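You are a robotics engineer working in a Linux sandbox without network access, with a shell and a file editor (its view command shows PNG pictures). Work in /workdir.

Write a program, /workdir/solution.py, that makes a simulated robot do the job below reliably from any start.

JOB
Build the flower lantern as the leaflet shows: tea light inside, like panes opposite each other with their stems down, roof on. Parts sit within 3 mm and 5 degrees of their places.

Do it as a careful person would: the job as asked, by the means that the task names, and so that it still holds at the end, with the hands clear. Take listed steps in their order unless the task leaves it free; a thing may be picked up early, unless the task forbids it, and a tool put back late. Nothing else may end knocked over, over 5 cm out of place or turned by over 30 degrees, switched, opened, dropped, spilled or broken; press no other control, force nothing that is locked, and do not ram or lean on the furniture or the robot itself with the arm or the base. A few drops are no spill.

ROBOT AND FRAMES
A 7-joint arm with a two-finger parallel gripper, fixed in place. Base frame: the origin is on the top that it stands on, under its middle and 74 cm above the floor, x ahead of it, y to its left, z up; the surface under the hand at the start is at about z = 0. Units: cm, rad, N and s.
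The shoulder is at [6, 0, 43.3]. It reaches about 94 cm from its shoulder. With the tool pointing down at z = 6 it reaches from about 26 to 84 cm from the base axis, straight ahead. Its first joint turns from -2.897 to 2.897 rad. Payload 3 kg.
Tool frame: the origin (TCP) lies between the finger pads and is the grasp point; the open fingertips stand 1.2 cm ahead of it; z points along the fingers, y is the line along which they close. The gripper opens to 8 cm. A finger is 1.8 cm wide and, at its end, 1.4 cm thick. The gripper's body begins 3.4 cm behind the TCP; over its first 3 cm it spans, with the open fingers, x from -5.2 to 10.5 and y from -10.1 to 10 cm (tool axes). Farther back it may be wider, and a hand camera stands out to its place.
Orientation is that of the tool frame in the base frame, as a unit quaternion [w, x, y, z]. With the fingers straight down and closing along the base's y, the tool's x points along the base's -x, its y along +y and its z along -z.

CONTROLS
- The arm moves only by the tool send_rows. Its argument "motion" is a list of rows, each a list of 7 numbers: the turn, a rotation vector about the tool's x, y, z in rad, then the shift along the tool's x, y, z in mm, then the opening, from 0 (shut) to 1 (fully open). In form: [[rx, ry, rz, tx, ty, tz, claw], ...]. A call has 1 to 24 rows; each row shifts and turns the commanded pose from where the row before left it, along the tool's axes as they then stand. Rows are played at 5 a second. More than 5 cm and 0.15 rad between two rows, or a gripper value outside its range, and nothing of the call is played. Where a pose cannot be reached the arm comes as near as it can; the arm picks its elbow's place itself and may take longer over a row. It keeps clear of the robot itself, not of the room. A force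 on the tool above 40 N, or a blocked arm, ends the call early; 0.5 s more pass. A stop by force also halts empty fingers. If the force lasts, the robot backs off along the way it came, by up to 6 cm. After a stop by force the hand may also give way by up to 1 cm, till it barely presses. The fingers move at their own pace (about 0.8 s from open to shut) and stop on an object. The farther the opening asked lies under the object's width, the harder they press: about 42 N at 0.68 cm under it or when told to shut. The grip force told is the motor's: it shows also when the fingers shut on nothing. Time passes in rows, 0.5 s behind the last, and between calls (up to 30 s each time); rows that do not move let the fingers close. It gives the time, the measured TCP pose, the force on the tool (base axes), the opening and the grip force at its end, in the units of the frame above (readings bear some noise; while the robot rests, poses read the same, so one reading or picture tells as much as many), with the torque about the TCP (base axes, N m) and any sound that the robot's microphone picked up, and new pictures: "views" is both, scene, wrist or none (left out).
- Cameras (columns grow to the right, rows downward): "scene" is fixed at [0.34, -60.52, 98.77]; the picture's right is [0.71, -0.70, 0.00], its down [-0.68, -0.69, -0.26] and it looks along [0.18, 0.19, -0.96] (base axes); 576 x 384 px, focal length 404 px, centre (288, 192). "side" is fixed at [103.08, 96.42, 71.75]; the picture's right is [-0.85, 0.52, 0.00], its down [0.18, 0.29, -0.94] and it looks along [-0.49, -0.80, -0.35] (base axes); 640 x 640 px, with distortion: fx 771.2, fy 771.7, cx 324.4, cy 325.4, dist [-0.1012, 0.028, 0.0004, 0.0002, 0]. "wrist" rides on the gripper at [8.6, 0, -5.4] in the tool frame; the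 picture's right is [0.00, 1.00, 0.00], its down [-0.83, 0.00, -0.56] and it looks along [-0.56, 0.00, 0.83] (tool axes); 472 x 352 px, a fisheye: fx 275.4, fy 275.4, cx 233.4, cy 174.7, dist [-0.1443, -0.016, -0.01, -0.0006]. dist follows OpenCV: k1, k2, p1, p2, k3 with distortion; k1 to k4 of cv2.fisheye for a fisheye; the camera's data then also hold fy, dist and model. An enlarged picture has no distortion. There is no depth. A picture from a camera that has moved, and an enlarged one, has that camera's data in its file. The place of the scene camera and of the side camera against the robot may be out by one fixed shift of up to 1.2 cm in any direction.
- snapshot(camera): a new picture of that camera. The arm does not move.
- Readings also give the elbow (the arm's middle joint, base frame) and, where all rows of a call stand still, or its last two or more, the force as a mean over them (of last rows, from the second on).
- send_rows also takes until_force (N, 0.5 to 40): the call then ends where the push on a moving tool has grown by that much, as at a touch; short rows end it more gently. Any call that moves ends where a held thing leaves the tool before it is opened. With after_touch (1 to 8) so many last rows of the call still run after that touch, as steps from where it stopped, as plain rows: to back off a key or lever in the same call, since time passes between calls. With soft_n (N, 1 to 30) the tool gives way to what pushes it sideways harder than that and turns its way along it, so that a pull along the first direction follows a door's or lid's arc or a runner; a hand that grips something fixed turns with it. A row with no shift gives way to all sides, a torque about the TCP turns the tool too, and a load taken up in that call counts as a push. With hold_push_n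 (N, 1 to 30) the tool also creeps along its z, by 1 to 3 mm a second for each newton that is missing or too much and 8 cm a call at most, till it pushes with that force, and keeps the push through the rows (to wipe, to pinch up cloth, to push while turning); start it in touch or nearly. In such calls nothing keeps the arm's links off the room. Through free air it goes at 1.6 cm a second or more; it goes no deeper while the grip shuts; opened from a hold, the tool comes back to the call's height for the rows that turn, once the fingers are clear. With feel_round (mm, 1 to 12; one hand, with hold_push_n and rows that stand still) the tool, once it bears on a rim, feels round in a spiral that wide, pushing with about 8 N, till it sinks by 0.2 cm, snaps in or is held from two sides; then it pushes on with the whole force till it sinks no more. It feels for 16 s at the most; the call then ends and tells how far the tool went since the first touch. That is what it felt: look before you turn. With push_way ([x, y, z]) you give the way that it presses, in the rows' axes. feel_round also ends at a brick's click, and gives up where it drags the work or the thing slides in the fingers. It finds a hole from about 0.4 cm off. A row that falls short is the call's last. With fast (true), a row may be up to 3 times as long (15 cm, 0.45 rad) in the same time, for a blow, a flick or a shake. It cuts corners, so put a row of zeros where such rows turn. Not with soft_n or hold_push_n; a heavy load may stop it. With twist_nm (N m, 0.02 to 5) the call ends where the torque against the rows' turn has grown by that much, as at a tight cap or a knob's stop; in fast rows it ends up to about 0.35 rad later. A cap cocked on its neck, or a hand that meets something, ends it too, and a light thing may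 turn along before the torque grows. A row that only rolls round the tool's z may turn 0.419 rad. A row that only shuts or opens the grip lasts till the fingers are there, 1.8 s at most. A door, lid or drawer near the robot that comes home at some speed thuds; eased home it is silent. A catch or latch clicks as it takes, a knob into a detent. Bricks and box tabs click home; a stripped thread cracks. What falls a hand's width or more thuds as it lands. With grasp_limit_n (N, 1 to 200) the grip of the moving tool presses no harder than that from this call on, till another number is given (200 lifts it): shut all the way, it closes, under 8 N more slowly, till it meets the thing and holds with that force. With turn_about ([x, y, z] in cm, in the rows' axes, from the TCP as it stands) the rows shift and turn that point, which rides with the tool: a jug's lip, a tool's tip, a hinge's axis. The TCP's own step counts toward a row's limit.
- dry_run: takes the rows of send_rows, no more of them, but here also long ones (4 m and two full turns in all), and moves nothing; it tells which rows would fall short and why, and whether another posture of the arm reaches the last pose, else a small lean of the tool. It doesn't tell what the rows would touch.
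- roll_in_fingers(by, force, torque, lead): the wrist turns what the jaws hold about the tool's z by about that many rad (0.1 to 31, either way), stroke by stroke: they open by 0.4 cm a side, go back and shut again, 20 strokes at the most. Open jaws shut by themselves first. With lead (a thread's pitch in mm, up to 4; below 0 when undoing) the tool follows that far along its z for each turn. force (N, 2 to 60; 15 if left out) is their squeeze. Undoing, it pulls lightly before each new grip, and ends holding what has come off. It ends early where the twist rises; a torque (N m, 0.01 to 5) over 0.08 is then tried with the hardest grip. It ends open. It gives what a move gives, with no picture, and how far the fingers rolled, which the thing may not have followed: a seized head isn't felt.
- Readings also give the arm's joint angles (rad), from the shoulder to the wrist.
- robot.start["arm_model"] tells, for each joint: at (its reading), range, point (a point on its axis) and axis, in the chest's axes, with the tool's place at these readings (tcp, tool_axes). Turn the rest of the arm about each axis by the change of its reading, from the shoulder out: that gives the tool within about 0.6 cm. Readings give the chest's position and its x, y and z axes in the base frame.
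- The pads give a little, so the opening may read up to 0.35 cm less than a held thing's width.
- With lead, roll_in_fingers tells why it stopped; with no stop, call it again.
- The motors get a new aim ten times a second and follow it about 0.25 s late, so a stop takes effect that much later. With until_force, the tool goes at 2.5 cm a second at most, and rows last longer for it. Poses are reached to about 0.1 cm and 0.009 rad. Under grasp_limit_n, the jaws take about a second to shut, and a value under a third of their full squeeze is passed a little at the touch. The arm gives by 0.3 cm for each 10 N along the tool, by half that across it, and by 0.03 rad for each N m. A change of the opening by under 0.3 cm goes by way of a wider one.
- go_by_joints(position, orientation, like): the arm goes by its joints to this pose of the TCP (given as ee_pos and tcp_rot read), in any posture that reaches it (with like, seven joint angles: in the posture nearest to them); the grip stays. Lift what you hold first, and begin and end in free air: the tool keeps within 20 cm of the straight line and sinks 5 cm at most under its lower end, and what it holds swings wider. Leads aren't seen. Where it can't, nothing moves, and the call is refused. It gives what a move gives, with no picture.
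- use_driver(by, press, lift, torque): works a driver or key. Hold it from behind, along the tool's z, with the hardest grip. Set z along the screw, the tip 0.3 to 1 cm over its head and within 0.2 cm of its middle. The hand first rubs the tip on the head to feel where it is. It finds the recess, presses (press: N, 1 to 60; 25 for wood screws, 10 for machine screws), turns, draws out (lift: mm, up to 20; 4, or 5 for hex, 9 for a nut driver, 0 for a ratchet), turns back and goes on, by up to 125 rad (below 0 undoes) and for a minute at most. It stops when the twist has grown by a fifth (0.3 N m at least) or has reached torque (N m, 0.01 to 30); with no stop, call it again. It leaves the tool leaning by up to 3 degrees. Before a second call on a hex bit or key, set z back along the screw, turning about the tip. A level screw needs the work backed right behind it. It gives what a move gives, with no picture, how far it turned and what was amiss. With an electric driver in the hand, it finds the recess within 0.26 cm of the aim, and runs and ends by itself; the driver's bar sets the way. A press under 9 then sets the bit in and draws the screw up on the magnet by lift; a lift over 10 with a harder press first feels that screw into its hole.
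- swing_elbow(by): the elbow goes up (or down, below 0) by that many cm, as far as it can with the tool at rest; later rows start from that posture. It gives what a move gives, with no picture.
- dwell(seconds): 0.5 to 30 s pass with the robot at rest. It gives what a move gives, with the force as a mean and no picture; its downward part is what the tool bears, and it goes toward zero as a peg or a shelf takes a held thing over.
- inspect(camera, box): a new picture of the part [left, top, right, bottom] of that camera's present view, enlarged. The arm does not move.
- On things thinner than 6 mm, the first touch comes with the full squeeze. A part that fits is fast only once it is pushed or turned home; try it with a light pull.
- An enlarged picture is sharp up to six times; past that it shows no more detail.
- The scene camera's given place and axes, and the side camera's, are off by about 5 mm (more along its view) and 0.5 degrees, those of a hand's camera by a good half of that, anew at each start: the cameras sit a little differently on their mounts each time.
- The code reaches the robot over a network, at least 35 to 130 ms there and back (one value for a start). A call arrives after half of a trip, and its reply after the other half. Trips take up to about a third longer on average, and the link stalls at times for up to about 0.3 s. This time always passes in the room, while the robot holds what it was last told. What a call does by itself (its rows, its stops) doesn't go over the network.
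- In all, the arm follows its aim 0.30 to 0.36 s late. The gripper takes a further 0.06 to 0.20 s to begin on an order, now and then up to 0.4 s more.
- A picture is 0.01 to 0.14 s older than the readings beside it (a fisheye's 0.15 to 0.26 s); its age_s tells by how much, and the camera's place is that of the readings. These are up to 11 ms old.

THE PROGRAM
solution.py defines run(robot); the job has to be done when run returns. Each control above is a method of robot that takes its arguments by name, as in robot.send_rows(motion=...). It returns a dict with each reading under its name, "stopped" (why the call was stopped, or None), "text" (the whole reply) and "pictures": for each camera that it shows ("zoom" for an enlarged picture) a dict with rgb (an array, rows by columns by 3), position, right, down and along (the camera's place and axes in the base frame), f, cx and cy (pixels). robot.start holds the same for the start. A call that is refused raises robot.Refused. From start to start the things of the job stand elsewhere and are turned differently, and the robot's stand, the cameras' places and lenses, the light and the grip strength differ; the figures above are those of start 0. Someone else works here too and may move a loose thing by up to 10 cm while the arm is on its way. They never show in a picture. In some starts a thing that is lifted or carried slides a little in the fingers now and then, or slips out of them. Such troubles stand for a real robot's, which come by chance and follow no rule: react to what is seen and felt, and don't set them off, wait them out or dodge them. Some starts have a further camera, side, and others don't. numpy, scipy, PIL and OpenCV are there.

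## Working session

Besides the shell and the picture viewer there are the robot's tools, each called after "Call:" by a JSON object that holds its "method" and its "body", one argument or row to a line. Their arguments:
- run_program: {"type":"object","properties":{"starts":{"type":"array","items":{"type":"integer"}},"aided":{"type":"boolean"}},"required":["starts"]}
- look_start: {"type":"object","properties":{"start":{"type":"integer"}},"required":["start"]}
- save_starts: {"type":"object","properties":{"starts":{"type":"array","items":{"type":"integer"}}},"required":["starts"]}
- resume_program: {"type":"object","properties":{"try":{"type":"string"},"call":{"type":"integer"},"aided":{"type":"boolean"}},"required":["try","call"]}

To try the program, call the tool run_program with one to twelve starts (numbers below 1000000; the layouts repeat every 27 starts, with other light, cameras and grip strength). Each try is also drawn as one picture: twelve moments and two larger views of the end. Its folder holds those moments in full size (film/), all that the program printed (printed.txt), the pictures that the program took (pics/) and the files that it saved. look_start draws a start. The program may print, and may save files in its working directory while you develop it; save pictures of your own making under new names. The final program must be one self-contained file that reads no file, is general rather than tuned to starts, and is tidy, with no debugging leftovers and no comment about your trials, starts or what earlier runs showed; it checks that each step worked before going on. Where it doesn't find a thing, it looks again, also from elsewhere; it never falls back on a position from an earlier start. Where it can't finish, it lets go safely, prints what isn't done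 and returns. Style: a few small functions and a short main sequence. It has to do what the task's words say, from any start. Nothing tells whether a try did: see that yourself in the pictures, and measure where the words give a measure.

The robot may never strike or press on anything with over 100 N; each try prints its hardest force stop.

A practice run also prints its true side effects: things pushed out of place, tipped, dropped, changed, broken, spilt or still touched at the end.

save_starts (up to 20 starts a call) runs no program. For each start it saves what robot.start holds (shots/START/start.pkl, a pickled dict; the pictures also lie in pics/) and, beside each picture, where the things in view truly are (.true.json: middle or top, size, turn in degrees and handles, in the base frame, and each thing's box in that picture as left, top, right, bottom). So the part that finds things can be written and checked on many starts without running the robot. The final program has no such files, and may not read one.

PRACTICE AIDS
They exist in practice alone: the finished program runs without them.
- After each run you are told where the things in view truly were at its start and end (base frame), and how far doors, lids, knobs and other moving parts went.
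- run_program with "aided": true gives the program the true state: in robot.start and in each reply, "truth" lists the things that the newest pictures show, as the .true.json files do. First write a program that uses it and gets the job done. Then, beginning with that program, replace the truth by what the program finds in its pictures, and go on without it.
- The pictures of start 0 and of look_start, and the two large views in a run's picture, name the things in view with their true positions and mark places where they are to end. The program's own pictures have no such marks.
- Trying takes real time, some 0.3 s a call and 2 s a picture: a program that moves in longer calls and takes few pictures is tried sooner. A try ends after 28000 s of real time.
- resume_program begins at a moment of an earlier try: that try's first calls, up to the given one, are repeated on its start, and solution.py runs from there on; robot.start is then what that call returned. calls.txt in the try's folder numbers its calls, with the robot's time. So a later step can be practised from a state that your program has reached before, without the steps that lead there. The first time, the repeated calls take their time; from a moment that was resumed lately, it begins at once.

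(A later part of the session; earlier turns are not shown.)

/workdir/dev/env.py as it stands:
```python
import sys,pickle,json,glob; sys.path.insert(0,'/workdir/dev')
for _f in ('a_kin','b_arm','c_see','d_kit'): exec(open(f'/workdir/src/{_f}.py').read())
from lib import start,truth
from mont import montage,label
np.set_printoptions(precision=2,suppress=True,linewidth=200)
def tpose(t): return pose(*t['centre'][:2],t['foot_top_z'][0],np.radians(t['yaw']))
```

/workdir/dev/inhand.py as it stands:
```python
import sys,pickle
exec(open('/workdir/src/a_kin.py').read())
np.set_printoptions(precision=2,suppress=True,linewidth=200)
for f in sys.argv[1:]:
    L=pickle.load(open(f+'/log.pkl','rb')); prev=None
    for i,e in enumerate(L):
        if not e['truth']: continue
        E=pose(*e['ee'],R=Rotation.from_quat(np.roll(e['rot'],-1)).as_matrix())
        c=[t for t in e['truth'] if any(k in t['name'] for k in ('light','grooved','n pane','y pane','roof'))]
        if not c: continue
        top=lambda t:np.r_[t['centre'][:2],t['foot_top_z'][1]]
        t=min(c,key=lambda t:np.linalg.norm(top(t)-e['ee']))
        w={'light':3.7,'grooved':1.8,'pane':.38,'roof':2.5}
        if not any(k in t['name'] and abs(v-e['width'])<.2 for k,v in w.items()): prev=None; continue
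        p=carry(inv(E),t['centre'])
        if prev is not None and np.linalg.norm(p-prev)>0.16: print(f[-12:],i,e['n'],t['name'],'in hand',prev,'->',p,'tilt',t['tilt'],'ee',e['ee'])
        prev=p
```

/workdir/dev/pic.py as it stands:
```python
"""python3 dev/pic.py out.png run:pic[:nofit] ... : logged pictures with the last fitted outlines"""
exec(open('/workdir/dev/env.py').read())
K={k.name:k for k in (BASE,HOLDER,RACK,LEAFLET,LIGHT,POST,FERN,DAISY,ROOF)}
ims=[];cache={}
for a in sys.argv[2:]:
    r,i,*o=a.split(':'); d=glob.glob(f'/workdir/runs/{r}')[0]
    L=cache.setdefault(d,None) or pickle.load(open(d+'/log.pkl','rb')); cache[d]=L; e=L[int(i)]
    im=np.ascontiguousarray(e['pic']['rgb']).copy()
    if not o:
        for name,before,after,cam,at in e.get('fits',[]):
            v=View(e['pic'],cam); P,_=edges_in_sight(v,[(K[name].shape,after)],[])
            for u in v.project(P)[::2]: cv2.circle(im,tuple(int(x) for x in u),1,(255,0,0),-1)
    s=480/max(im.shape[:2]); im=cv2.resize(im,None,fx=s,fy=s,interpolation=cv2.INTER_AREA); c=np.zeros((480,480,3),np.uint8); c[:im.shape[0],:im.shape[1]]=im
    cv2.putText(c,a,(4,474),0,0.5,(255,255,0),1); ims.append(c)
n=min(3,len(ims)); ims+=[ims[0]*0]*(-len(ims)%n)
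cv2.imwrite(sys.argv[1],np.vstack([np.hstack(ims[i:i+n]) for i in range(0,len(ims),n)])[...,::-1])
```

Call:
{"method": "run_program", "body": {
  "starts": [3,6,7,8,9,11,12,15,16,17,18,20],
  "aided": true
}}

```text
start 3: the program ran to its end; ended at 476 s after 314 calls; force stops 0; side effects: none; picture: runs/015_start3/film.png
truly, at the start (base frame, cm): slate lantern base middle [47.1, -11.7, 1.6], turned 9.0 degrees; battery tea light middle [77.1, 15.5, 1.9], turned -173.0 degrees; grooved post middle [24.2, -15.0, 7.2], turned 47.0 degrees; grooved post middle [19.8, -10.9, 7.2], turned 137.0 degrees; grooved post middle [28.3, -10.6, 7.2], turned 137.0 degrees; grooved post middle [23.9, -6.5, 7.2], turned -133.0 degrees; fern pane middle [67.0, 5.6, 6.1], turned 72.0 degrees; daisy pane middle [62.8, 7.0, 6.1], turned 72.0 degrees; fern pane middle [58.6, 8.4, 6.1], turned 72.0 degrees; daisy pane middle [54.4, 9.7, 6.1], turned 72.0 degrees; lantern roof middle [23.9, -36.8, 2.8], turned 35.0 degrees; post holder middle [24.0, -10.8, 1.5], turned 47.0 degrees
truly, at the end (base frame, cm): slate lantern base middle [47.1, -11.7, 1.6], turned 9.0 degrees; battery tea light middle [47.2, -11.8, 4.5], turned 136.0 degrees; grooved post middle [43.7, -16.5, 7.1], turned 9.0 degrees; grooved post middle [42.3, -8.3, 7.1], turned -81.0 degrees; grooved post middle [50.6, -6.9, 7.1], turned -171.0 degrees; grooved post middle [52.0, -15.2, 7.1], turned 99.0 degrees; fern pane middle [47.8, -15.9, 7.9], turned 9.0 degrees; daisy pane middle [51.3, -11.1, 7.9], turned 99.0 degrees; fern pane middle [46.4, -7.6, 7.9], turned 9.0 degrees; daisy pane middle [43.0, -12.4, 7.9], turned 99.0 degrees; lantern roof middle [47.2, -11.8, 15.1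], turned 99.0 degrees; post holder middle [24.0, -10.8, 1.5], turned 47.0 degrees; pane holder middle [60.7, 7.7, 1.5], turned 72.0 degrees; lantern leaflet middle [32.1, 24.4, 13.3], turned 29.0 degrees
The lantern is built.

start 6: the program ran to its end; ended at 496 s after 347 calls; force stops 0; side effects: none; picture: runs/015_start6/film.png
truly, at the start (base frame, cm): slate lantern base middle [46.3, -20.7, 1.6], turned 25.0 degrees; battery tea light middle [68.5, -30.0, 1.9], turned -131.0 degrees; grooved post middle [21.5, -12.6, 7.2], turned -5.0 degrees; grooved post middle [22.0, -6.6, 7.2], turned 85.0 degrees; grooved post middle [27.5, -13.2, 7.2], turned 85.0 degrees; grooved post middle [28.0, -7.2, 7.2], turned 175.0 degrees; fern pane middle [67.2, -18.5, 6.1], turned 11.0 degrees; daisy pane middle [66.4, -14.1, 6.1], turned 11.0 degrees; fern pane middle [65.6, -9.8, 6.1], turned 11.0 degrees; daisy pane middle [64.8, -5.5, 6.1], turned 11.0 degrees; lantern roof middle [5.6, -21.5, 2.8], turned 29.0 degrees; lantern leaflet middle [42.1, 13.1, 13.3], turned -4.0 degrees; post holder middle [24.8, -9.9, 1.5], turned -5.0 degrees; pane holder middle [66.0, -12.0, 1.5], turned 11.0 degrees
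truly, at the end (base frame, cm): slate lantern base middle [46.3, -20.7, 1.6], turned 25.0 degrees; battery tea light middle [46.2, -20.7, 4.5], turned -137.0 degrees; grooved post middle [48.3, -15.1, 7.1], turned -155.0 degrees; grooved post middle [40.7, -18.7, 7.1], turned -65.0 degrees; grooved post middle [51.9, -22.7, 7.1], turned 115.0 degrees; grooved post middle [44.3, -26.3, 7.1], turned 25.0 degrees; fern pane middle [48.1, -24.5, 7.9], turned 25.0 degrees; daisy pane middle [50.1, -18.9, 7.9], turned -65.0 degrees; fern pane middle [44.5, -16.9, 7.9], turned 25.0 degrees; daisy pane middle [42.5, -22.5, 7.9], turned -65.0 degrees; lantern roof middle [46.3, -20.6, 15.1], turned -155.0 degrees; pane holder middle [66.0, -12.0, 1.5], turned 11.0 degrees; post holder middle [24.8, -9.9, 1.5], turned -5.0 degrees; lantern leaflet middle [42.1, 13.1, 13.3], turned -4.0 degrees
The lantern is built.

start 7: the program ran to its end; ended at 454 s after 307 calls; force stops 0; side effects: none; picture: runs/015_start7/film.png
truly, at the start (base frame, cm): slate lantern base middle [51.9, -5.8, 1.6], turned 31.0 degrees; battery tea light middle [68.0, -2.2, 1.9], turned 71.0 degrees; grooved post middle [39.1, -30.2, 7.2], turned 25.0 degrees; grooved post middle [36.5, -24.7, 7.2], turned 115.0 degrees; grooved post middle [44.5, -27.6, 7.2], turned 115.0 degrees; grooved post middle [42.0, -22.2, 7.2], turned -155.0 degrees; fern pane middle [60.2, 10.7, 6.1], turned 44.0 degrees; daisy pane middle [57.2, 13.8, 6.1], turned 44.0 degrees; fern pane middle [54.1, 17.0, 6.1], turned 44.0 degrees; daisy pane middle [51.1, 20.2, 6.1], turned 44.0 degrees; lantern roof middle [12.8, -23.4, 2.8], turned 36.0 degrees; pane holder middle [55.6, 15.4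, 1.5], turned 44.0 degrees; lantern leaflet middle [29.8, 25.3, 13.3], turned 50.0 degrees
truly, at the end (base frame, cm): slate lantern base middle [51.9, -5.8, 1.6], turned 31.0 degrees; battery tea light middle [51.8, -5.9, 4.5], turned 55.0 degrees; grooved post middle [53.3, -0.1, 7.1], turned -149.0 degrees; grooved post middle [46.1, -4.4, 7.1], turned -59.0 degrees; grooved post middle [57.6, -7.3, 7.1], turned 121.0 degrees; grooved post middle [50.4, -11.6, 7.1], turned 31.0 degrees; fern pane middle [54.1, -9.4, 7.9], turned 31.0 degrees; daisy pane middle [55.5, -3.7, 7.9], turned 121.0 degrees; fern pane middle [49.6, -2.3, 7.9], turned 31.0 degrees; daisy pane middle [48.2, -8.0, 7.9], turned -59.0 degrees; lantern roof middle [51.8, -5.7, 15.1], turned -149.0 degrees; pane holder middle [55.6, 15.4, 1.5], turned 44.0 degrees; post holder middle [40.5, -26.2, 1.5], turned 25.0 degrees; lantern leaflet middle [29.8, 25.3, 13.3], turned 50.0 degrees
The lantern is built.

start 8: the program ran to its end; ended at 459 s after 310 calls; force stops 0; side effects: none; picture: runs/015_start8/film.png
truly, at the start (base frame, cm): slate lantern base middle [44.1, -21.0, 1.6], turned -21.0 degrees; battery tea light middle [50.7, -7.8, 1.9], turned 170.0 degrees; grooved post middle [20.2, -18.5, 7.2], turned 17.0 degrees; grooved post middle [18.5, -12.7, 7.2], turned 107.0 degrees; grooved post middle [26.0, -16.8, 7.2], turned 107.0 degrees; grooved post middle [24.3, -11.0, 7.2], turned -163.0 degrees; fern pane middle [62.0, -30.6, 6.1], turned -15.0 degrees; daisy pane middle [63.1, -26.4, 6.1], turned -15.0 degrees; fern pane middle [64.2, -22.1, 6.1], turned -15.0 degrees; daisy pane middle [65.3, -17.9, 6.1], turned -15.0 degrees; lantern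 roof middle [8.8, -30.0, 2.8], turned -4.0 degrees; post holder middle [22.3, -14.7, 1.5], turned 17.0 degrees
truly, at the end (base frame, cm): slate lantern base middle [44.1, -21.0, 1.6], turned -21.0 degrees; battery tea light middle [44.2, -20.9, 4.5], turned 149.0 degrees; grooved post middle [41.8, -15.5, 7.1], turned -111.0 degrees; grooved post middle [38.7, -23.3, 7.1], turned -21.0 degrees; grooved post middle [46.5, -26.4, 7.1], turned 68.0 degrees; grooved post middle [49.6, -18.6, 7.1], turned 159.0 degrees; fern pane middle [42.6, -24.9, 7.9], turned -21.0 degrees; daisy pane middle [48.1, -22.4, 7.9], turned -112.0 degrees; fern pane middle [45.6, -17.0, 7.9], turned -21.0 degrees; daisy pane middle [40.2, -19.5, 7.9], turned -111.0 degrees; lantern roof middle [44.1, -21.0, 15.1], turned 158.0 degrees; pane holder middle [63.7, -24.2, 1.5], turned -15.0 degrees; post holder middle [22.3, -14.7, 1.5], turned 17.0 degrees; lantern leaflet middle [39.3, 10.2, 13.3], turned -3.0 degrees
The lantern is built.

start 9: the program ran to its end; ended at 477 s after 317 calls; force stops 0; side effects: none; picture: runs/015_start9/film.png
truly, at the start (base frame, cm): slate lantern base middle [44.7, -35.6, 1.6], turned -166.0 degrees; battery tea light middle [36.8, -6.0, 1.9], turned -24.0 degrees; grooved post middle [18.5, -16.8, 7.2], turned -3.0 degrees; grooved post middle [18.8, -10.8, 7.2], turned 87.0 degrees; grooved post middle [24.5, -17.1, 7.2], turned 87.0 degrees; grooved post middle [24.8, -11.1, 7.2], turned 177.0 degrees; fern pane middle [59.6, -18.2, 6.1], turned 8.0 degrees; daisy pane middle [59.1, -13.9, 6.1], turned 8.0 degrees; fern pane middle [58.5, -9.5, 6.1], turned 8.0 degrees; daisy pane middle [57.9, -5.1, 6.1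], turned 8.0 degrees; lantern roof middle [5.8, -24.0, 2.8], turned -4.0 degrees; lantern leaflet middle [38.8, 9.8, 13.3], turned 0.0 degrees; pane holder middle [58.8, -11.7, 1.5], turned 8.0 degrees; post holder middle [21.7, -13.9, 1.5], turned -3.0 degrees
truly, at the end (base frame, cm): slate lantern base middle [44.7, -35.6, 1.6], turned -166.0 degrees; battery tea light middle [44.7, -35.7, 4.5], turned -122.0 degrees; grooved post middle [49.7, -38.7, 7.1], turned 104.0 degrees; grooved post middle [47.7, -30.5, 7.1], turned -167.0 degrees; grooved post middle [41.6, -40.7, 7.1], turned 14.0 degrees; grooved post middle [39.6, -32.6, 7.1], turned -76.0 degrees; fern pane middle [45.7, -39.7, 7.9], turned 14.0 degrees; daisy pane middle [48.8, -34.7, 7.9], turned -76.0 degrees; fern pane middle [43.6, -31.5, 7.9], turned 14.0 degrees; daisy pane middle [40.6, -36.7, 7.9], turned -76.0 degrees; lantern roof middle [44.6, -35.6, 15.1], turned -166.0 degrees; pane holder middle [58.8, -11.7, 1.5], turned 8.0 degrees; post holder middle [21.7, -13.9, 1.5], turned -3.0 degrees
Trouble: the tea light isn't where it was
The lantern is built.

start 11: the program ran to its end; ended at 459 s after 303 calls; force stops 0; side effects: none; picture: runs/015_start11/film.png
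truly, at the start (base frame, cm): slate lantern base middle [42.9, -5.6, 1.6], turned 91.0 degrees; battery tea light middle [59.6, -14.3, 1.9], turned 38.0 degrees; grooved post middle [26.1, -19.8, 7.2], turned 30.0 degrees; grooved post middle [23.2, -14.6, 7.2], turned 120.0 degrees; grooved post middle [31.3, -16.9, 7.2], turned 120.0 degrees; grooved post middle [28.4, -11.7, 7.2], turned -150.0 degrees; fern pane middle [64.7, 6.6, 6.1], turned 34.0 degrees; daisy pane middle [62.2, 10.3, 6.1], turned 34.0 degrees; fern pane middle [59.8, 13.9, 6.1], turned 34.0 degrees; daisy pane middle [57.3, 17.6, 6.1], turned 34.0 degrees; lantern roof middle [16.9, -31.3, 2.8], turned 73.0 degrees; lantern leaflet middle [35.9, 22.9, 13.3], turned 34.0 degrees; pane holder middle [61.0, 12.1, 1.5], turned 34.0 degrees
truly, at the end (base frame, cm): slate lantern base middle [42.9, -5.6, 1.6], turned 91.0 degrees; battery tea light middle [42.9, -5.7, 4.5], turned 27.0 degrees; grooved post middle [47.1, -9.8, 7.1], turned 92.0 degrees; grooved post middle [38.6, -1.5, 7.1], turned -89.0 degrees; grooved post middle [47.0, -1.4, 7.1], turned -179.0 degrees; grooved post middle [38.8, -9.9, 7.1], turned 1.0 degrees; fern pane middle [43.0, -9.8, 7.9], turned 1.0 degrees; daisy pane middle [47.1, -5.5, 7.9], turned -89.0 degrees; fern pane middle [42.8, -1.4, 7.9], turned 1.0 degrees; daisy pane middle [38.7, -5.8, 7.9], turned 91.0 degrees; lantern roof middle [42.9, -5.7, 15.1], turned -179.0 degrees; post holder middle [27.2, -15.8, 1.5], turned 30.0 degrees; lantern leaflet middle [35.9, 22.9, 13.3], turned 34.0 degrees; pane holder middle [61.0, 12.1, 1.5], turned 34.0 degrees
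Trouble: the post holder isn't where it was
The lantern is built.

start 12: the program ran to its end; ended at 467 s after 308 calls; force stops 0; side effects: none; picture: runs/015_start12/film.png
truly, at the start (base frame, cm): slate lantern base middle [28.7, -40.2, 1.6], turned -47.0 degrees; battery tea light middle [12.9, -54.9, 1.9], turned 93.0 degrees; grooved post middle [8.5, -23.1, 7.2], turned -96.0 degrees; grooved post middle [14.5, -23.7, 7.2], turned -6.0 degrees; grooved post middle [7.9, -29.1, 7.2], turned -6.0 degrees; grooved post middle [13.9, -29.7, 7.2], turned 84.0 degrees; fern pane middle [19.4, -61.6, 6.1], turned -77.0 degrees; daisy pane middle [23.7, -60.6, 6.1], turned -77.0 degrees; fern pane middle [28.0, -59.6, 6.1], turned -77.0 degrees; daisy pane middle [32.3, -58.6, 6.1], turned -77.0 degrees; lantern roof middle [24.5, -3.5, 2.8], turned -108.0 degrees; lantern leaflet middle [52.0, -42.1, 13.3], turned -86.0 degrees; post holder middle [11.2, -26.4, 1.5], turned -96.0 degrees; pane holder middle [25.8, -60.1, 1.5], turned -77.0 degrees
truly, at the end (base frame, cm): slate lantern base middle [28.7, -40.2, 1.6], turned -47.0 degrees; battery tea light middle [28.6, -40.2, 4.5], turned 109.0 degrees; grooved post middle [29.0, -34.3, 7.1], turned -137.0 degrees; grooved post middle [28.4, -46.1, 7.1], turned 43.0 degrees; grooved post middle [22.8, -40.0, 7.1], turned -47.0 degrees; grooved post middle [34.6, -40.5, 7.1], turned 133.0 degrees; fern pane middle [25.9, -37.1, 7.9], turned -137.0 degrees; daisy pane middle [25.5, -43.1, 7.9], turned -47.0 degrees; fern pane middle [31.5, -43.4, 7.9], turned -137.0 degrees; daisy pane middle [31.8, -37.3, 7.9], turned -47.0 degrees; lantern roof middle [28.6, -40.2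, 15.1], turned 43.0 degrees; lantern leaflet middle [52.0, -42.1, 13.3], turned -86.0 degrees; pane holder middle [25.8, -60.1, 1.5], turned -77.0 degrees; post holder middle [11.2, -26.4, 1.5], turned -96.0 degrees
The lantern is built.

start 15: the program ran to its end; ended at 474 s after 332 calls; force stops 0; side effects: none; picture: runs/015_start15/film.png
truly, at the start (base frame, cm): slate lantern base middle [36.5, -26.3, 1.6], turned -133.0 degrees; battery tea light middle [52.4, -19.0, 1.9], turned -130.0 degrees; grooved post middle [14.9, -21.1, 7.2], turned -9.0 degrees; grooved post middle [15.9, -15.2, 7.2], turned 81.0 degrees; grooved post middle [20.8, -22.0, 7.2], turned 81.0 degrees; grooved post middle [21.8, -16.1, 7.2], turned 171.0 degrees; fern pane middle [49.4, -42.5, 6.1], turned -48.0 degrees; daisy pane middle [52.6, -39.5, 6.1], turned -48.0 degrees; fern pane middle [55.9, -36.6, 6.1], turned -48.0 degrees; daisy pane middle [59.2, -33.6, 6.1], turned -48.0 degrees; lantern roof middle [26.5, 0.3, 2.8], turned -24.0 degrees; post holder middle [18.4, -18.6, 1.5], turned -9.0 degrees
truly, at the end (base frame, cm): slate lantern base middle [36.5, -26.3, 1.6], turned -133.0 degrees; battery tea light middle [36.5, -26.2, 4.5], turned -164.0 degrees; grooved post middle [36.3, -20.3, 7.1], turned -133.0 degrees; grooved post middle [30.6, -26.5, 7.1], turned -43.0 degrees; grooved post middle [42.5, -26.0, 7.1], turned 137.0 degrees; grooved post middle [36.8, -32.2, 7.1], turned 47.0 degrees; fern pane middle [39.4, -23.2, 7.9], turned -43.0 degrees; daisy pane middle [33.5, -23.4, 7.9], turned -133.0 degrees; fern pane middle [33.7, -29.3, 7.9], turned -43.0 degrees; daisy pane middle [39.7, -29.1, 7.9], turned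 -133.0 degrees; lantern roof middle [36.7, -26.2, 15.1], turned 47.0 degrees; post holder middle [18.4, -18.6, 1.5], turned -9.0 degrees; pane holder middle [54.2, -38.0, 1.5], turned -48.0 degrees; lantern leaflet middle [61.9, -4.5, 13.3], turned -45.0 degrees
The lantern is built.

start 16: the program ran to its end; ended at 479 s after 342 calls; force stops 0; side effects: none; picture: runs/015_start16/film.png
truly, at the start (base frame, cm): slate lantern base middle [43.7, -14.8, 1.6], turned -14.0 degrees; battery tea light middle [80.1, -27.1, 1.9], turned 164.0 degrees; grooved post middle [29.4, -0.8, 7.2], turned -29.0 degrees; grooved post middle [32.3, 4.4, 7.2], turned 61.0 degrees; grooved post middle [34.7, -3.7, 7.2], turned 61.0 degrees; grooved post middle [37.6, 1.6, 7.2], turned 151.0 degrees; fern pane middle [50.0, -42.3, 6.1], turned -10.0 degrees; daisy pane middle [50.8, -38.0, 6.1], turned -10.0 degrees; fern pane middle [51.6, -33.6, 6.1], turned -10.0 degrees; daisy pane middle [52.3, -29.3, 6.1], turned -10.0 degrees; lantern roof middle [22.4, 11.5, 2.8], turned -38.0 degrees; lantern leaflet middle [61.3, 8.8, 13.3], turned -65.0 degrees; post holder middle [33.5, 0.4, 1.5], turned -29.0 degrees
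truly, at the end (base frame, cm): slate lantern base middle [43.7, -14.8, 1.6], turned -14.0 degrees; battery tea light middle [43.7, -14.9, 4.5], turned -59.0 degrees; grooved post middle [40.6, -9.8, 7.1], turned -104.0 degrees; grooved post middle [46.8, -19.9, 7.1], turned 76.0 degrees; grooved post middle [38.6, -17.9, 7.1], turned -14.0 degrees; grooved post middle [48.8, -11.7, 7.1], turned 166.0 degrees; fern pane middle [42.7, -18.9, 7.9], turned -14.0 degrees; daisy pane middle [47.8, -15.9, 7.9], turned 76.0 degrees; fern pane middle [44.7, -10.7, 7.9], turned -14.0 degrees; daisy pane middle [39.6, -13.8, 7.9], turned 76.0 degrees; lantern roof middle [43.6, -14.8, 15.1], turned 166.0 degrees; post holder middle [33.5, 0.4, 1.5], turned -29.0 degrees; pane holder middle [51.2, -35.8, 1.5], turned -10.0 degrees; lantern leaflet middle [61.3, 8.8, 13.3], turned -65.0 degrees
Trouble: the pane rack isn't where it was
The lantern is built.

start 17: the program ran to its end; ended at 469 s after 335 calls; force stops 0; side effects: none; picture: runs/015_start17/film.png
truly, at the start (base frame, cm): slate lantern base middle [41.7, -29.4, 1.6], turned 106.0 degrees; battery tea light middle [41.9, -16.2, 1.9], turned -102.0 degrees; grooved post middle [27.8, -15.8, 7.2], turned 18.0 degrees; grooved post middle [26.0, -10.1, 7.2], turned 108.0 degrees; grooved post middle [33.5, -14.0, 7.2], turned 108.0 degrees; grooved post middle [31.7, -8.3, 7.2], turned -162.0 degrees; fern pane middle [62.0, -18.9, 6.1], turned -7.0 degrees; daisy pane middle [62.5, -14.6, 6.1], turned -7.0 degrees; fern pane middle [63.1, -10.2, 6.1], turned -7.0 degrees; daisy pane middle [63.7, -5.8, 6.1], turned -7.0 degrees; lantern roof middle [6.9, -25.3, 2.8], turned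 5.0 degrees; post holder middle [29.7, -12.1, 1.5], turned 18.0 degrees; pane holder middle [62.8, -12.4, 1.5], turned -7.0 degrees
truly, at the end (base frame, cm): slate lantern base middle [41.7, -29.4, 1.6], turned 106.0 degrees; battery tea light middle [41.8, -29.4, 4.5], turned -138.0 degrees; grooved post middle [46.9, -32.2, 7.1], turned 106.0 degrees; grooved post middle [36.6, -26.5, 7.1], turned -74.0 degrees; grooved post middle [38.9, -34.6, 7.1], turned 16.0 degrees; grooved post middle [44.6, -24.2, 7.1], turned -164.0 degrees; fern pane middle [42.9, -33.4, 7.9], turned 16.0 degrees; daisy pane middle [45.8, -28.2, 7.9], turned -74.0 degrees; fern pane middle [40.5, -25.4, 7.9], turned 16.0 degrees; daisy pane middle [37.7, -30.6, 7.9], turned -74.0 degrees; lantern roof middle [41.7, -29.3, 15.1], turned -164.0 degrees; post holder middle [29.7, -12.1, 1.5], turned 18.0 degrees; pane holder middle [62.8, -12.4, 1.5], turned -7.0 degrees
The lantern is built.

start 18: the program ran to its end; ended at 483 s after 334 calls; force stops 0; side effects: none; picture: runs/015_start18/film.png
truly, at the start (base frame, cm): slate lantern base middle [34.4, 39.1, 1.6], turned 58.0 degrees; battery tea light middle [1.0, 72.3, 1.9], turned -132.0 degrees; grooved post middle [14.0, 27.7, 7.2], turned 106.0 degrees; grooved post middle [8.3, 26.0, 7.2], turned -164.0 degrees; grooved post middle [12.4, 33.4, 7.2], turned -164.0 degrees; grooved post middle [6.6, 31.7, 7.2], turned -74.0 degrees; fern pane middle [24.2, 65.6, 6.1], turned 121.0 degrees; daisy pane middle [20.5, 63.3, 6.1], turned 121.0 degrees; fern pane middle [16.7, 61.0, 6.1], turned 121.0 degrees; daisy pane middle [12.9, 58.7, 6.1], turned 121.0 degrees; lantern roof middle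 [28.6, 21.1, 2.8], turned 88.0 degrees; lantern leaflet middle [-13.4, 50.3, 13.3], turned 90.0 degrees; post holder middle [10.3, 29.7, 1.5], turned 106.0 degrees; pane holder middle [18.6, 62.2, 1.5], turned 121.0 degrees
truly, at the end (base frame, cm): slate lantern base middle [34.4, 39.1, 1.6], turned 58.0 degrees; battery tea light middle [34.3, 39.2, 4.5], turned -173.0 degrees; grooved post middle [33.1, 45.0, 7.1], turned -122.0 degrees; grooved post middle [35.7, 33.3, 7.1], turned 58.0 degrees; grooved post middle [40.2, 40.4, 7.1], turned 148.0 degrees; grooved post middle [28.6, 37.8, 7.1], turned -32.0 degrees; fern pane middle [32.2, 35.6, 7.9], turned 148.0 degrees; daisy pane middle [37.9, 36.8, 7.9], turned 58.0 degrees; fern pane middle [36.7, 42.7, 7.9], turned 148.0 degrees; daisy pane middle [30.8, 41.3, 7.9], turned 58.0 degrees; lantern roof middle [34.4, 39.1, 15.1], turned 58.0 degrees; post holder middle [10.3, 29.7, 1.5], turned 106.0 degrees; pane holder middle [18.6, 62.2, 1.5], turned 121.0 degrees
Trouble: the tea light isn't where it was
The lantern is built.

start 20: the program ran to its end; ended at 1518 s after 1219 calls; force stops 2, the hardest at 40 N; side effects: none; picture: runs/015_start20/film.png
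truly, at the start (base frame, cm): slate lantern base middle [42.7, -22.2, 1.6], turned 174.0 degrees; battery tea light middle [85.1, -15.5, 1.9], turned -13.0 degrees; grooved post middle [23.1, -23.5, 7.2], turned -3.0 degrees; grooved post middle [23.5, -17.5, 7.2], turned 87.0 degrees; grooved post middle [29.1, -23.9, 7.2], turned 87.0 degrees; grooved post middle [29.5, -17.9, 7.2], turned 177.0 degrees; fern pane middle [57.0, -33.5, 6.1], turned -4.0 degrees; daisy pane middle [57.3, -29.2, 6.1], turned -4.0 degrees; fern pane middle [57.6, -24.8, 6.1], turned -4.0 degrees; daisy pane middle [58.0, -20.4, 6.1], turned -4.0 degrees; lantern roof middle [11.0, -23.8, 2.8], turned 13.0 degrees; lantern leaflet middle [42.0, 9.9, 13.3], turned 13.0 degrees
truly, at the end (base frame, cm): slate lantern base middle [42.7, -22.2, 1.6], turned 174.0 degrees; battery tea light middle [42.8, -22.2, 4.5], turned 59.0 degrees; grooved post middle [47.4, -18.4, 7.1], turned 174.0 degrees; grooved post middle [38.1, -25.9, 7.1], turned -7.0 degrees; grooved post middle [46.5, -26.8, 7.1], turned 84.0 degrees; grooved post middle [39.0, -17.6, 7.1], turned -96.0 degrees; fern pane middle [42.3, -26.4, 7.9], turned -6.0 degrees; daisy pane middle [46.9, -22.7, 7.9], turned -96.0 degrees; fern pane middle [43.2, -18.0, 7.9], turned -6.0 degrees; daisy pane middle [58.0, -20.2, 6.1], turned -4.0 degrees; lantern roof middle [11.0, -23.8, 2.8], turned 13.0 degrees; pane holder middle [57.5, -27.0, 1.5], turned -4.0 degrees; lantern leaflet middle [42.0, 9.9, 13.3], turned 13.0 degrees; post holder middle [26.3, -20.7, 1.5], turned -3.0 degrees
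Trouble: the tea light isn't where it was
Trouble: the arm was stopped on its way
Trouble: the arm was stopped on its way
Trouble: the post has slipped out
Trouble: the daisy pane isn't seen in its seat
Trouble: the daisy pane doesn't go in
Trouble: the daisy pane doesn't go in
Trouble: the daisy pane doesn't go in
Trouble: the daisy pane doesn't go in
Trouble: the daisy pane doesn't go in
Not finished, as the daisy pane isn't in its place. Still to set in: daisy pane, daisy pane, roof
```

```bash
cd /workdir && grep -B3 "^Trouble" runs/015_start20/log.txt | head -24 | cut -c1-280; python3 dev/inhand.py runs/015_* | cut -c1-150
```

```text
   74 go_b 106.1 [84.6, -14.43, 6.41] F [0.  0.7 0.2] T [-0.05, 0.04, 0.0] w 5.41 0.1 q [-0.19  1.26  0.02  1.09 -0.18  0.51 -2.76] dq 0.02  
   75 send 107.3 [84.57, -14.47, 6.42] F [-0.1  0.3  0.1] T [0.05, -0.01, 0.04] w 5.41 0.1  
LOC pick tea light NO 0.09 pic [27] f423 [ 84.7 -14.5   1.9] d [-0.  0.  0.] [0. 0. 0.] ERR [-2.56 -8.04 -0.  ] yaw -0.7 tilt 0
Trouble: the tea light isn't where it was
--
PLAN_GRIP tea light h 2.0 lean 0.30 q [ 0.    1.35 -0.12  0.92  0.01  0.59 -2.77]
   95 send 128.4 [59.52, -31.25, 26.35] F [-0.1  0.  -0.2] T [0.01, -0.02, -0.02] w 5.41 0.1  
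   96 go_b 131.0 [86.69, -8.79, 7.98] F [-0.5 -0.2  0.5] T [0.03, 0.01, 0.01] w 5.41 0.0 q [-0.05  1.29 -0.09  0.98 -0.04  0.61 -2.73] dq 0.06 the force on the tool passed its limit at 40 N (the readings {'stops so far': '1, the hardest at 40 N'}
Trouble: the arm was stopped on its way
--
PLAN_GRIP tea light h 2.0 lean 0.30 q [-0.02  1.34 -0.08  0.95  0.01  0.57 -2.89]
   115 send 152.0 [59.48, -31.23, 26.37] F [ 0.2 -0.1 -0.1] T [-0.01, 0.0, 0.0] w 5.41 0.1  {'stops so far': '1, the hardest at 40 N'}
   116 go_b 154.4 [86.51, -8.89, 7.95] F [-0.2 -0.1 -0.1] T [0.04, 0.0, 0.01] w 5.41 0.0 q [-0.04  1.28 -0.11  1.01  0.04  0.59 -2.88] dq 0.06 the force on the tool passed its limit at 40 N (the readings {'stops so far': '2, the hardest at 40 N'}
Trouble: the arm was stopped on its way
--
   166 send 222.0 [29.08, -23.89, 11.2] F [-0.8 -0.1 -0.3] T [0.03, 0.0, 0.01] w 3.51 0.0  {'stops so far': '2, the hardest at 40 N'}
   167 send 223.6 [29.08, -23.88, 11.2] F [0.  0.  0.1] T [-0.01, 0.0, -0.03] w 1.79 26.2  {'stops so far': '2, the hardest at 40 N'}
   168 send 226.2 [29.12, -23.9, 15.59] F [ 0.6 -0.7 -0.1] T [-0.02, 0.0, -0.03] w 0.02 18.9 stopped in row 8: the held thing left the tool; the commande {'stops so far': '2, the hardest at 40 N'}
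Trouble: the post has slipped out
--
   386 send 554.5 [46.97, -22.86, 11.13] F [ 0.1 -0.1  0.3] T [0.0, 0.02, -0.01] w 1.58 0.1  {'stops so far': '2, the hardest at 40 N'}
   387 send 556.6 [46.99, -22.93, 16.18] F [-0.5 -0.7 -0.1] T [0.0, 0.04, 0.02] w 1.58 0.0  {'stops so far': '2, the hardest at 40 N'}
LOC seated daisy pane ok 0.70 pic [103] f503 [ 46.9 -22.6   8.3] d [-0.02 -0.03  0.42] [ 0.003 -0.013  0.008] ERR [0.05 0.12 0.37] yaw 0.3 tilt 0
Trouble: the daisy pane isn't seen in its seat
/015_start16 58 255 fern pane in hand [ 0.04 -0.02  5.22] -> [0.09 0.03 5.88] tilt 1 ee [44.84, -10.75, 26.58]
/015_start20 82 293 grooved post in hand [0.01 0.07 6.26] -> [-0.44  0.05  6.37] tilt 5 ee [38.19, -26.03, 18.17]
```

```bash
cd /workdir && python3 dev/sum.py $(ls -d runs/015_* | grep -v start20) | grep -v "^put\|^take_stock p[ao][ns][et] good" | cut -c1-120; for d in 9 11 16 18; do grep -B1 "^Trouble" runs/015_start$d/log.txt | grep -v "^Trouble\|^--" | cut -c1-200; done
```

```text
miss 015_start15 confirm base 0.54 pic 1 f 958
FALSE+ 015_start16 confirm tea light 0.8 pic 9 [ 0.93 -0.39  0.  ] -1.8
miss 015_start17 see_held tea light 0.38 pic 17 f 236
miss 015_start17 see_held tea light 0.39 pic 17 f 236
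miss 015_start18 confirm roof 0.54 pic 3 f 747
miss 015_start18 take_stock post 0.45 pic 15 f 555
miss 015_start18 take_stock post 0.5 pic 15 f 555
miss 015_start18 take_stock post 0.45 pic 25 f 560
miss 015_start18 take_stock post 0.45 pic 25 f 560
FALSE+ 015_start3 confirm tea light 0.72 pic 11 [ 1.05  0.04 -0.  ] 2.0
FALSE+ 015_start3 confirm leaflet 0.65 pic 17 [-1.48 -0.54 -0.05] -1.3
FALSE+ 015_start6 confirm leaflet 0.51 pic 10 [ 1.51  0.25 -0.05] -0.4
FALSE+ 015_start6 see_held tea light 0.53 pic 24 [-0.21  0.15 -0.18] 1.9
FALSE+ 015_start6 see_held tea light 0.57 pic 26 [-0.2   0.18 -0.16] 1.8
FALSE+ 015_start6 see_held tea light 0.54 pic 30 [-0.16  0.26 -0.2 ] 1.9
miss 015_start8 confirm base 0.56 pic 1 f 854
miss 015_start8 confirm base 0.54 pic 6 f 886
confirm base good 18 [0.54 0.54 0.56] 0.85 | bad 0 [] | maxerr 0.71
confirm leaflet good 8 [0.68 0.69 0.69] 0.77 | bad 2 [0.65 0.51] | maxerr 1.58
confirm pane rack good 8 [0.6  0.68 0.68] 0.74 | bad 0 [] | maxerr 0.50
confirm post holder good 9 [0.55 0.59 0.59] 0.65 | bad 1 [0.32] | maxerr 0.56
confirm roof good 16 [0.54 0.66 0.67] 0.76 | bad 0 [] | maxerr 0.60
confirm tea light good 13 [0.59 0.72 0.75] 0.84 | bad 4 [0.8  0.72 0.23] | maxerr 1.05
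confirmW base good 11 [0.87 0.88 0.96] 0.97 | bad 9 [0.46 0.42 0.4 ] | maxerr 0.68
confirmW leaflet good 7 [0.58 0.59 0.61] 0.65 | bad 15 [0.56 0.52 0.47] | maxerr 1.70
confirmW pane rack good 8 [0.73 0.73 0.75] 0.775 | bad 1 [0.38] | maxerr 0.41
confirmW post holder good 9 [0.6  0.65 0.66] 0.69 | bad 7 [0.59 0.46 0.36] | maxerr 57.71
confirmW roof good 17 [0.76 0.76 0.78] 0.83 | bad 51 [0.63 0.58 0.57] | maxerr 68.89
confirmW tea light good 15 [0.72 0.73 0.75] 0.82 | bad 30 [0.88 0.82 0.8 ] | maxerr 111.12
pick pane good 44 [0.62 0.62 0.63] 0.75 | bad 0 [] | maxerr 0.13
pick post good 44 [0.63 0.71 0.73] 0.84 | bad 0 [] | maxerr 0.11
pick roof good 11 [0.57 0.59 0.64] 0.73 | bad 0 [] | maxerr 0.22
pick tea light good 11 [0.72 0.74 0.79] 0.8 | bad 2 [0.11 0.03] | maxerr 0.16
seated pane good 44 [0.68 0.68 0.76] 0.925 | bad 0 [] | maxerr 0.28
seated post good 44 [0.66 0.79 0.79] 0.88 | bad 0 [] | maxerr 0.13
seated roof good 11 [0.74 0.77 0.77] 0.82 | bad 0 [] | maxerr 0.19
seated tea light good 11 [0.75 0.77 0.78] 0.81 | bad 0 [] | maxerr 0.28
see_held pane good 90 [0.56 0.71 0.72] 0.85 | bad 0 [] | maxerr 0.34
see_held post good 96 [0.69 0.76 0.79] 0.92 | bad 0 [] | maxerr 0.14
see_held roof good 22 [0.74 0.74 0.78] 0.85 | bad 0 [] | maxerr 0.20
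see_held tea light good 27 [0.38 0.39 0.46] 0.79 | bad 3 [0.57 0.54 0.53] | maxerr 0.36
take_stock pane rack good 13 [0.65 0.67 0.68] 0.74 | bad 0 [] | maxerr 0.08
take_stock post holder good 14 [0.61 0.68 0.69] 0.75 | bad 0 [] | maxerr 0.09
LOC pick tea light NO 0.11 pic [13] f373 [37.1 -5.9  1.9] d [0. 0. 0.] [ 0.  0. -0.] ERR [ 3.36  9.64 -0.  ] yaw -0.8 tilt 0
LOC take_stock post holder NO 0.24 pic [15] f720 [-17.1 -27.8   1.5] d [ 0. -0.  0.] [0. 0. 0.] 
LOC take_stock pane rack NO 0.38 pic [14] f514 [12.7 40.3  1.5] d [-0.  0.  0.] [0. 0. 0.] 
LOC pick tea light NO 0.03 pic [18] f390 [ 1.  72.4  1.9] d [0. 0. 0.] [0. 0. 0.] ERR [-1.43  9.38  0.  ] yaw -1.3 tilt 0
```

```bash
cd /workdir && grep -B10 "^Trouble" runs/014_start10/log.txt | cut -c1-170; grep -A14 "the post has slipped" runs/015_start20/log.txt | tail -2 | cut -c1-100; grep -A40 "the post has slipped" runs/015_start20/log.txt | grep take_stock | cut -c1-170; python3 dev/pic.py pics/a1.png 015_start20:28:n 015_start20:27:n 015_start20:103 015_start6:24 015_start18:15 015_start8:1
```

```text
   303 send 438.1 [26.3, 11.59, 4.54] F [-0.5 -0.2 -0.7] T [0.01, -0.04, 0.0] w 4.17 0.1  
   304 send 439.8 [26.3, 11.59, 4.55] F [-0.1  0.2  0.6] T [0.19, 0.05, -0.09] w 2.52 21.2  
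   305 send 442.1 [26.33, 11.54, 9.07] F [ 0.8 -0.1 -2.9] T [-0.01, 0.01, -0.01] w 2.52 20.9  
LOC see_held roof ok 0.84 pic [70] f226 [26.2 11.5  7.2] d [-0.15 -0.01 -0.08] [-0.001  0.001  0.002] ERR [-0.2   0.01 -0.06] yaw 0.3 tilt 0
   307 go_b 445.4 [32.84, 11.74, 21.26] F [-0.3  0.7 -1.3] T [0.03, -0.01, -0.02] w 2.52 21.5 q [ 1.48  0.08 -0.73  2.73  2.47 -0.24  1.03] dq 0.04  
   308 go_by_joints REFUSED it found no way there; nothing moved [26.3 11.6 22. ] from [ 1.48  0.08 -0.73  2.73  2.47 -0.24  1.03] to [ 2.24 -0.3  -1.5   2.77  2.45 -0.49
   309 go_b 446.9 [30.87, 12.15, 23.35] F [ 0.2 -0.9 -2.2] T [-0.01, 0.01, -0.01] w 2.52 20.9 q [ 1.85 -0.11 -1.11  2.75  2.45 -0.36  1.03] dq 0.01  
   310 go_b 448.4 [26.33, 11.54, 22.01] F [-0.4 -0.3 -2.2] T [0.0, -0.02, -0.02] w 2.52 21.5 q [ 2.24 -0.32 -1.51  2.77  2.43 -0.5   1.03] dq 0.02  
   311 go_b 450.9 [32.87, 1.25, 26.25] F [-0.2 -0.4  0. ] T [0.02, -0.03, -0.03] w 0.01 15.4 q [ 1.27 -0.22 -0.96  2.72  2.52 -0.51  0.9 ] dq 0.00  {'heard': 'thud'}
   312 go_b 451.8 [32.88, 1.24, 26.26] F [ 0.5  0.6 -0.7] T [0.02, -0.01, 0.03] w 0.01 15.1 q [ 1.27 -0.22 -0.96  2.72  2.52 -0.51  0.9 ] dq 0.96 the held thing left the 
Trouble: the arm was stopped on its way
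COLOUR_MATCH post holder 0.64 0.77 
LOC confirm post holder ok 0.84 pic [61] f818 [ 26.4 -20.8   1.5] d [-0.06  0.    0.  ] [0.    0.   
LOC take_stock post holder ok 0.90 pic [63] f556 [ 26.3 -20.7   1.5] d [-0.09  0.1   0.  ] [0.    0.    0.001] ERR [ 0.02 -0.01 -0.  ] yaw -0.3 tilt 0
LOC take_stock post ok 0.68 pic [63] f556 [ 29.5 -17.9   7.2] d [-0.01  0.    0.  ] [0. 0. 0.] ERR [-0.02  0.02 -0.05] yaw 179.7 tilt 0
LOC take_stock post ok 0.68 pic [63] f556 [ 23.5 -17.6   7.2] d [ 0.03 -0.03  0.  ] [0.    0.    0.002] ERR [ 0.02 -0.07 -0.05] yaw -90.2 tilt 0
LOC take_stock post ok 0.91 pic [63] f556 [ 23.2 -23.6   7.2] d [ 0.01 -0.04  0.  ] [0.    0.    0.001] ERR [ 0.06 -0.07 -0.05] yaw -0.2 tilt 0
LOC take_stock post ok 0.64 pic [63] f556 [ 29.1 -23.9   7.2] d [-0.02 -0.06  0.  ] [0.    0.    0.001] ERR [ 0.02 -0.03 -0.05] yaw -90.2 tilt 0
LOC take_stock pane rack ok 0.85 pic [64] f516 [ 57.5 -27.    1.5] d [-0.14 -0.08  0.  ] [ 0.  0. -0.] ERR [-0.05 -0.    0.  ] yaw -0.3 tilt 0
LOC take_stock fern pane ok 0.78 pic [64] f516 [ 57.  -33.6   6.1] d [0.01 0.01 0.  ] [ 0.     0.    -0.004] ERR [-0.02 -0.08 -0.05] yaw -0.5 tilt 0
LOC take_stock fern pane ok 0.84 pic [64] f516 [ 57.3 -29.2   6.1] d [0.   0.01 0.  ] [ 0.     0.    -0.002] ERR [-0.    0.01 -0.05] yaw -0.4 tilt 0
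LOC take_stock fern pane ok 0.87 pic [64] f516 [ 57.6 -24.8   6.1] d [0. 0. 0.] [0. 0. 0.] ERR [ 0.02 -0.01 -0.05] yaw -0.3 tilt 0
LOC take_stock fern pane ok 0.84 pic [64] f516 [ 58.  -20.5   6.1] d [ 0.02 -0.03  0.  ] [ 0.     0.    -0.001] ERR [-0.03 -0.05 -0.05] yaw -0.3 tilt 0
```

View /workdir/pics/a1.png

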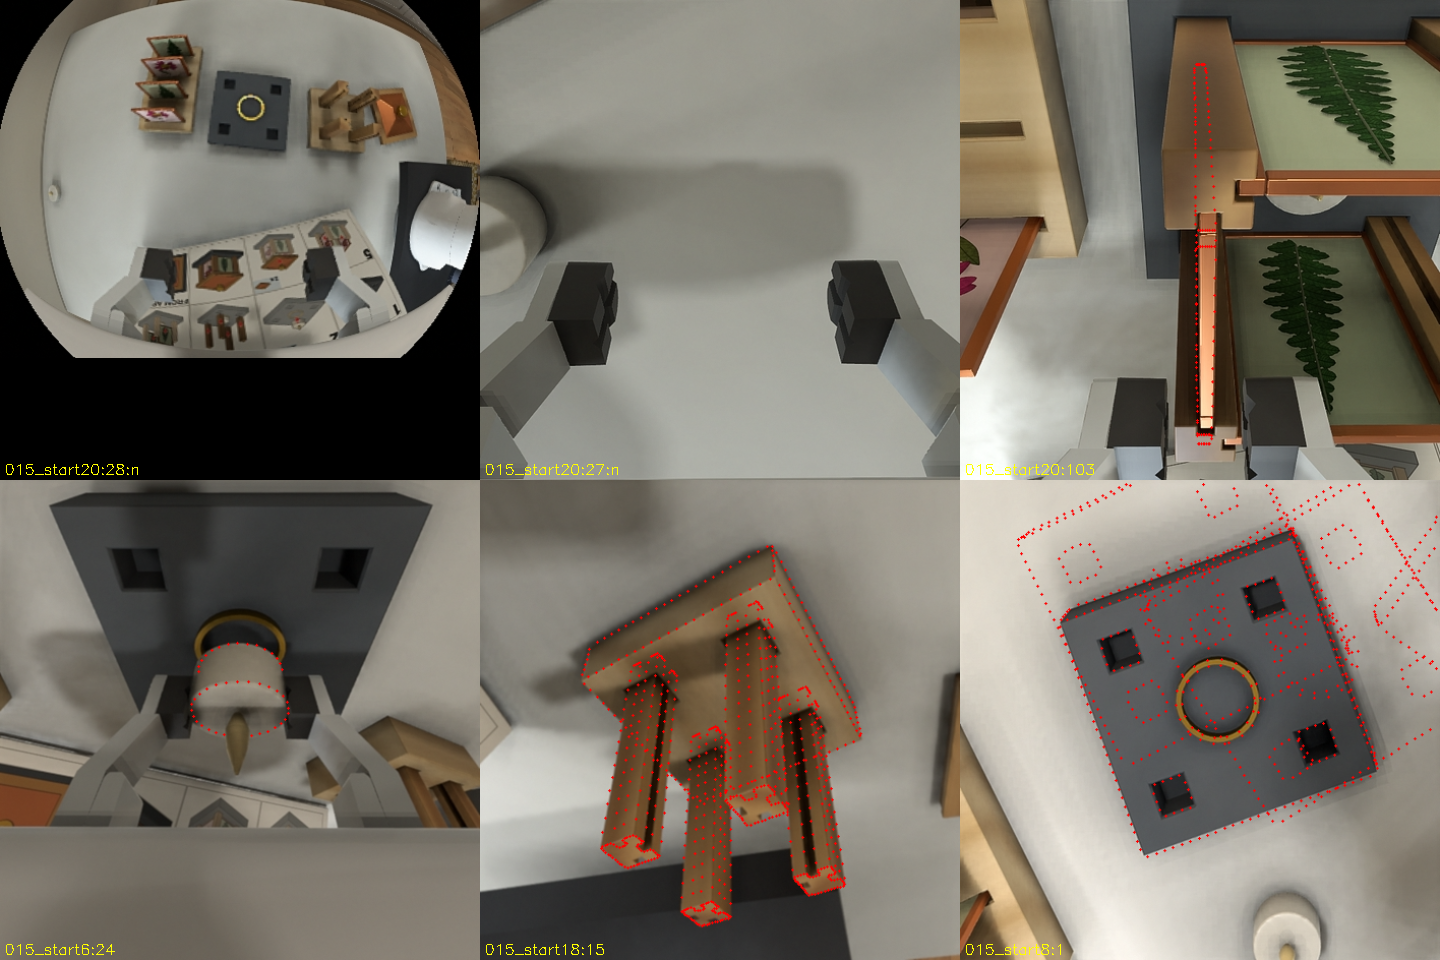

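```bash
cd /workdir && grep "tea light" runs/015_start6/log.txt | grep -v "confirm\|COLOUR" | cut -c1-175; grep -h "see_held tea" runs/015_start*/log.txt | awk '{print $5,$6}' | tr '\n' ';'; echo; for k in "tea light" post pane roof; do echo $k $(for d in runs/015_* runs/014_*; do grep -c "LOWER False.*$k" $d/log.txt; done); done
```

```text
PLAN_GRIP tea light h 1.9 lean 0.00 q [-0.45  1.01  0.01  1.5  -0.01  0.63 -2.53]
LOC pick tea light ok 0.79 pic [16] f360 [ 68.5 -30.    1.9] d [-0.2  -0.38  0.  ] [-0.   -0.    0.04] ERR [-0.01  0.02 -0.  ] yaw -1.7 tilt 0
LOC see_held tea light ok 0.46 pic [17] f220 [ 68.3 -29.9   6.4] d [-0.04  0.07 -0.05] [-0.002 -0.001 -0.   ] ERR [-0.1  -0.02 -0.11] yaw 1.8 tilt 1
LOC see_held tea light ok 0.46 pic [18] f224 [ 46.3 -20.6   8.2] d [-0.    0.01 -0.  ] [-0. -0. -0.] ERR [-0.08  0.08 -0.07] yaw 2.0 tilt 0
LOWER False tea light [ 0.01 -0.01  0.37] yaw 0.1 up [0.001 0.001]
LOC see_held tea light ok 0.46 pic [20] f224 [ 46.2 -20.6   6.3] d [-0.04  0.08 -0.1 ] [-0. -0. -0.] ERR [-0.12  0.1  -0.11] yaw 2.0 tilt 0
LOWER False tea light [0.03 0.01 0.34] yaw 0.0 up [0.001 0.001]
LOC see_held tea light ok 0.54 pic [22] f230 [ 46.4 -20.7   6.4] d [-0.    0.03  0.03] [ 0.002  0.001 -0.   ] ERR [-0.17  0.13 -0.18] yaw 2.0 tilt 0
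LOWER False tea light [-0.07 -0.03  0.4 ] yaw -0.0 up [ 0.001 -0.   ]
LOC see_held tea light ok 0.53 pic [24] f230 [ 46.3 -20.7   6.3] d [ 0.    0.02 -0.  ] [ 0.003  0.001 -0.   ] ERR [-0.21  0.15 -0.18] yaw 1.9 tilt 0
LOWER False tea light [ 0.01 -0.03  0.36] yaw 0.0 up [-0.006 -0.003]
LOC see_held tea light ok 0.57 pic [26] f230 [ 46.4 -20.6   6.3] d [ 0.    0.01 -0.  ] [ 0.002  0.001 -0.   ] ERR [-0.2   0.18 -0.16] yaw 1.8 tilt 0
LOWER False tea light [ 0.04 -0.06  0.38] yaw -0.1 up [0.003 0.002]
LOC see_held tea light ok 0.59 pic [28] f230 [ 46.3 -20.8   6.4] d [ 0.  0. -0.] [ 0.001  0.001 -0.   ] ERR [-0.19  0.14 -0.1 ] yaw 1.9 tilt 0
LOWER False tea light [-0.02 -0.    0.38] yaw -0.1 up [0.004 0.001]
LOC see_held tea light ok 0.54 pic [30] f230 [ 46.3 -20.6   6.3] d [-0.03  0.07 -0.09] [-0.002 -0.001 -0.   ] ERR [-0.16  0.26 -0.2 ] yaw 1.9 tilt 0
LOWER True tea light [0.07 0.03 0.26] yaw -0.1 up [-0.004 -0.005]
LOC seated tea light ok 0.77 pic [32] f410 [ 46.3 -20.7   4.6] d [-0.06 -0.05  0.1 ] [ 0.004  0.001 -0.   ] ERR [ 0.07 -0.03  0.1 ] yaw 2.0 tilt 0
ok 0.79;ok 0.94;ok 0.70;ok 0.86;ok 0.89;ok 0.85;ok 0.81;ok 0.86;ok 0.84;NO 0.38;NO 0.39;ok 0.50;ok 0.86;ok 0.77;ok 0.80;ok 0.89;ok 0.76;ok 0.81;ok 0.46;ok 0.46;ok 0.46;ok 0.54;ok 0.53;ok 0.57;ok 0.59;ok 0.54;ok 0.83;ok 0.83;ok 0.90;ok 0.87;ok 0.65;ok 0.76;
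tea light 0 0 1 0 0 0 0 0 6 0 0 0 0 0 0 0 0 0
post 0 1 0 1 3 1 2 0 1 1 0 0 1 0 0 1 0 1
pane 0 0 1 0 0 1 100 0 0 0 0 0 0 0 0 0 0 0
roof 0 0 0 0 0 0 0 0 0 0 0 0 0 0 0 0 0 0
```

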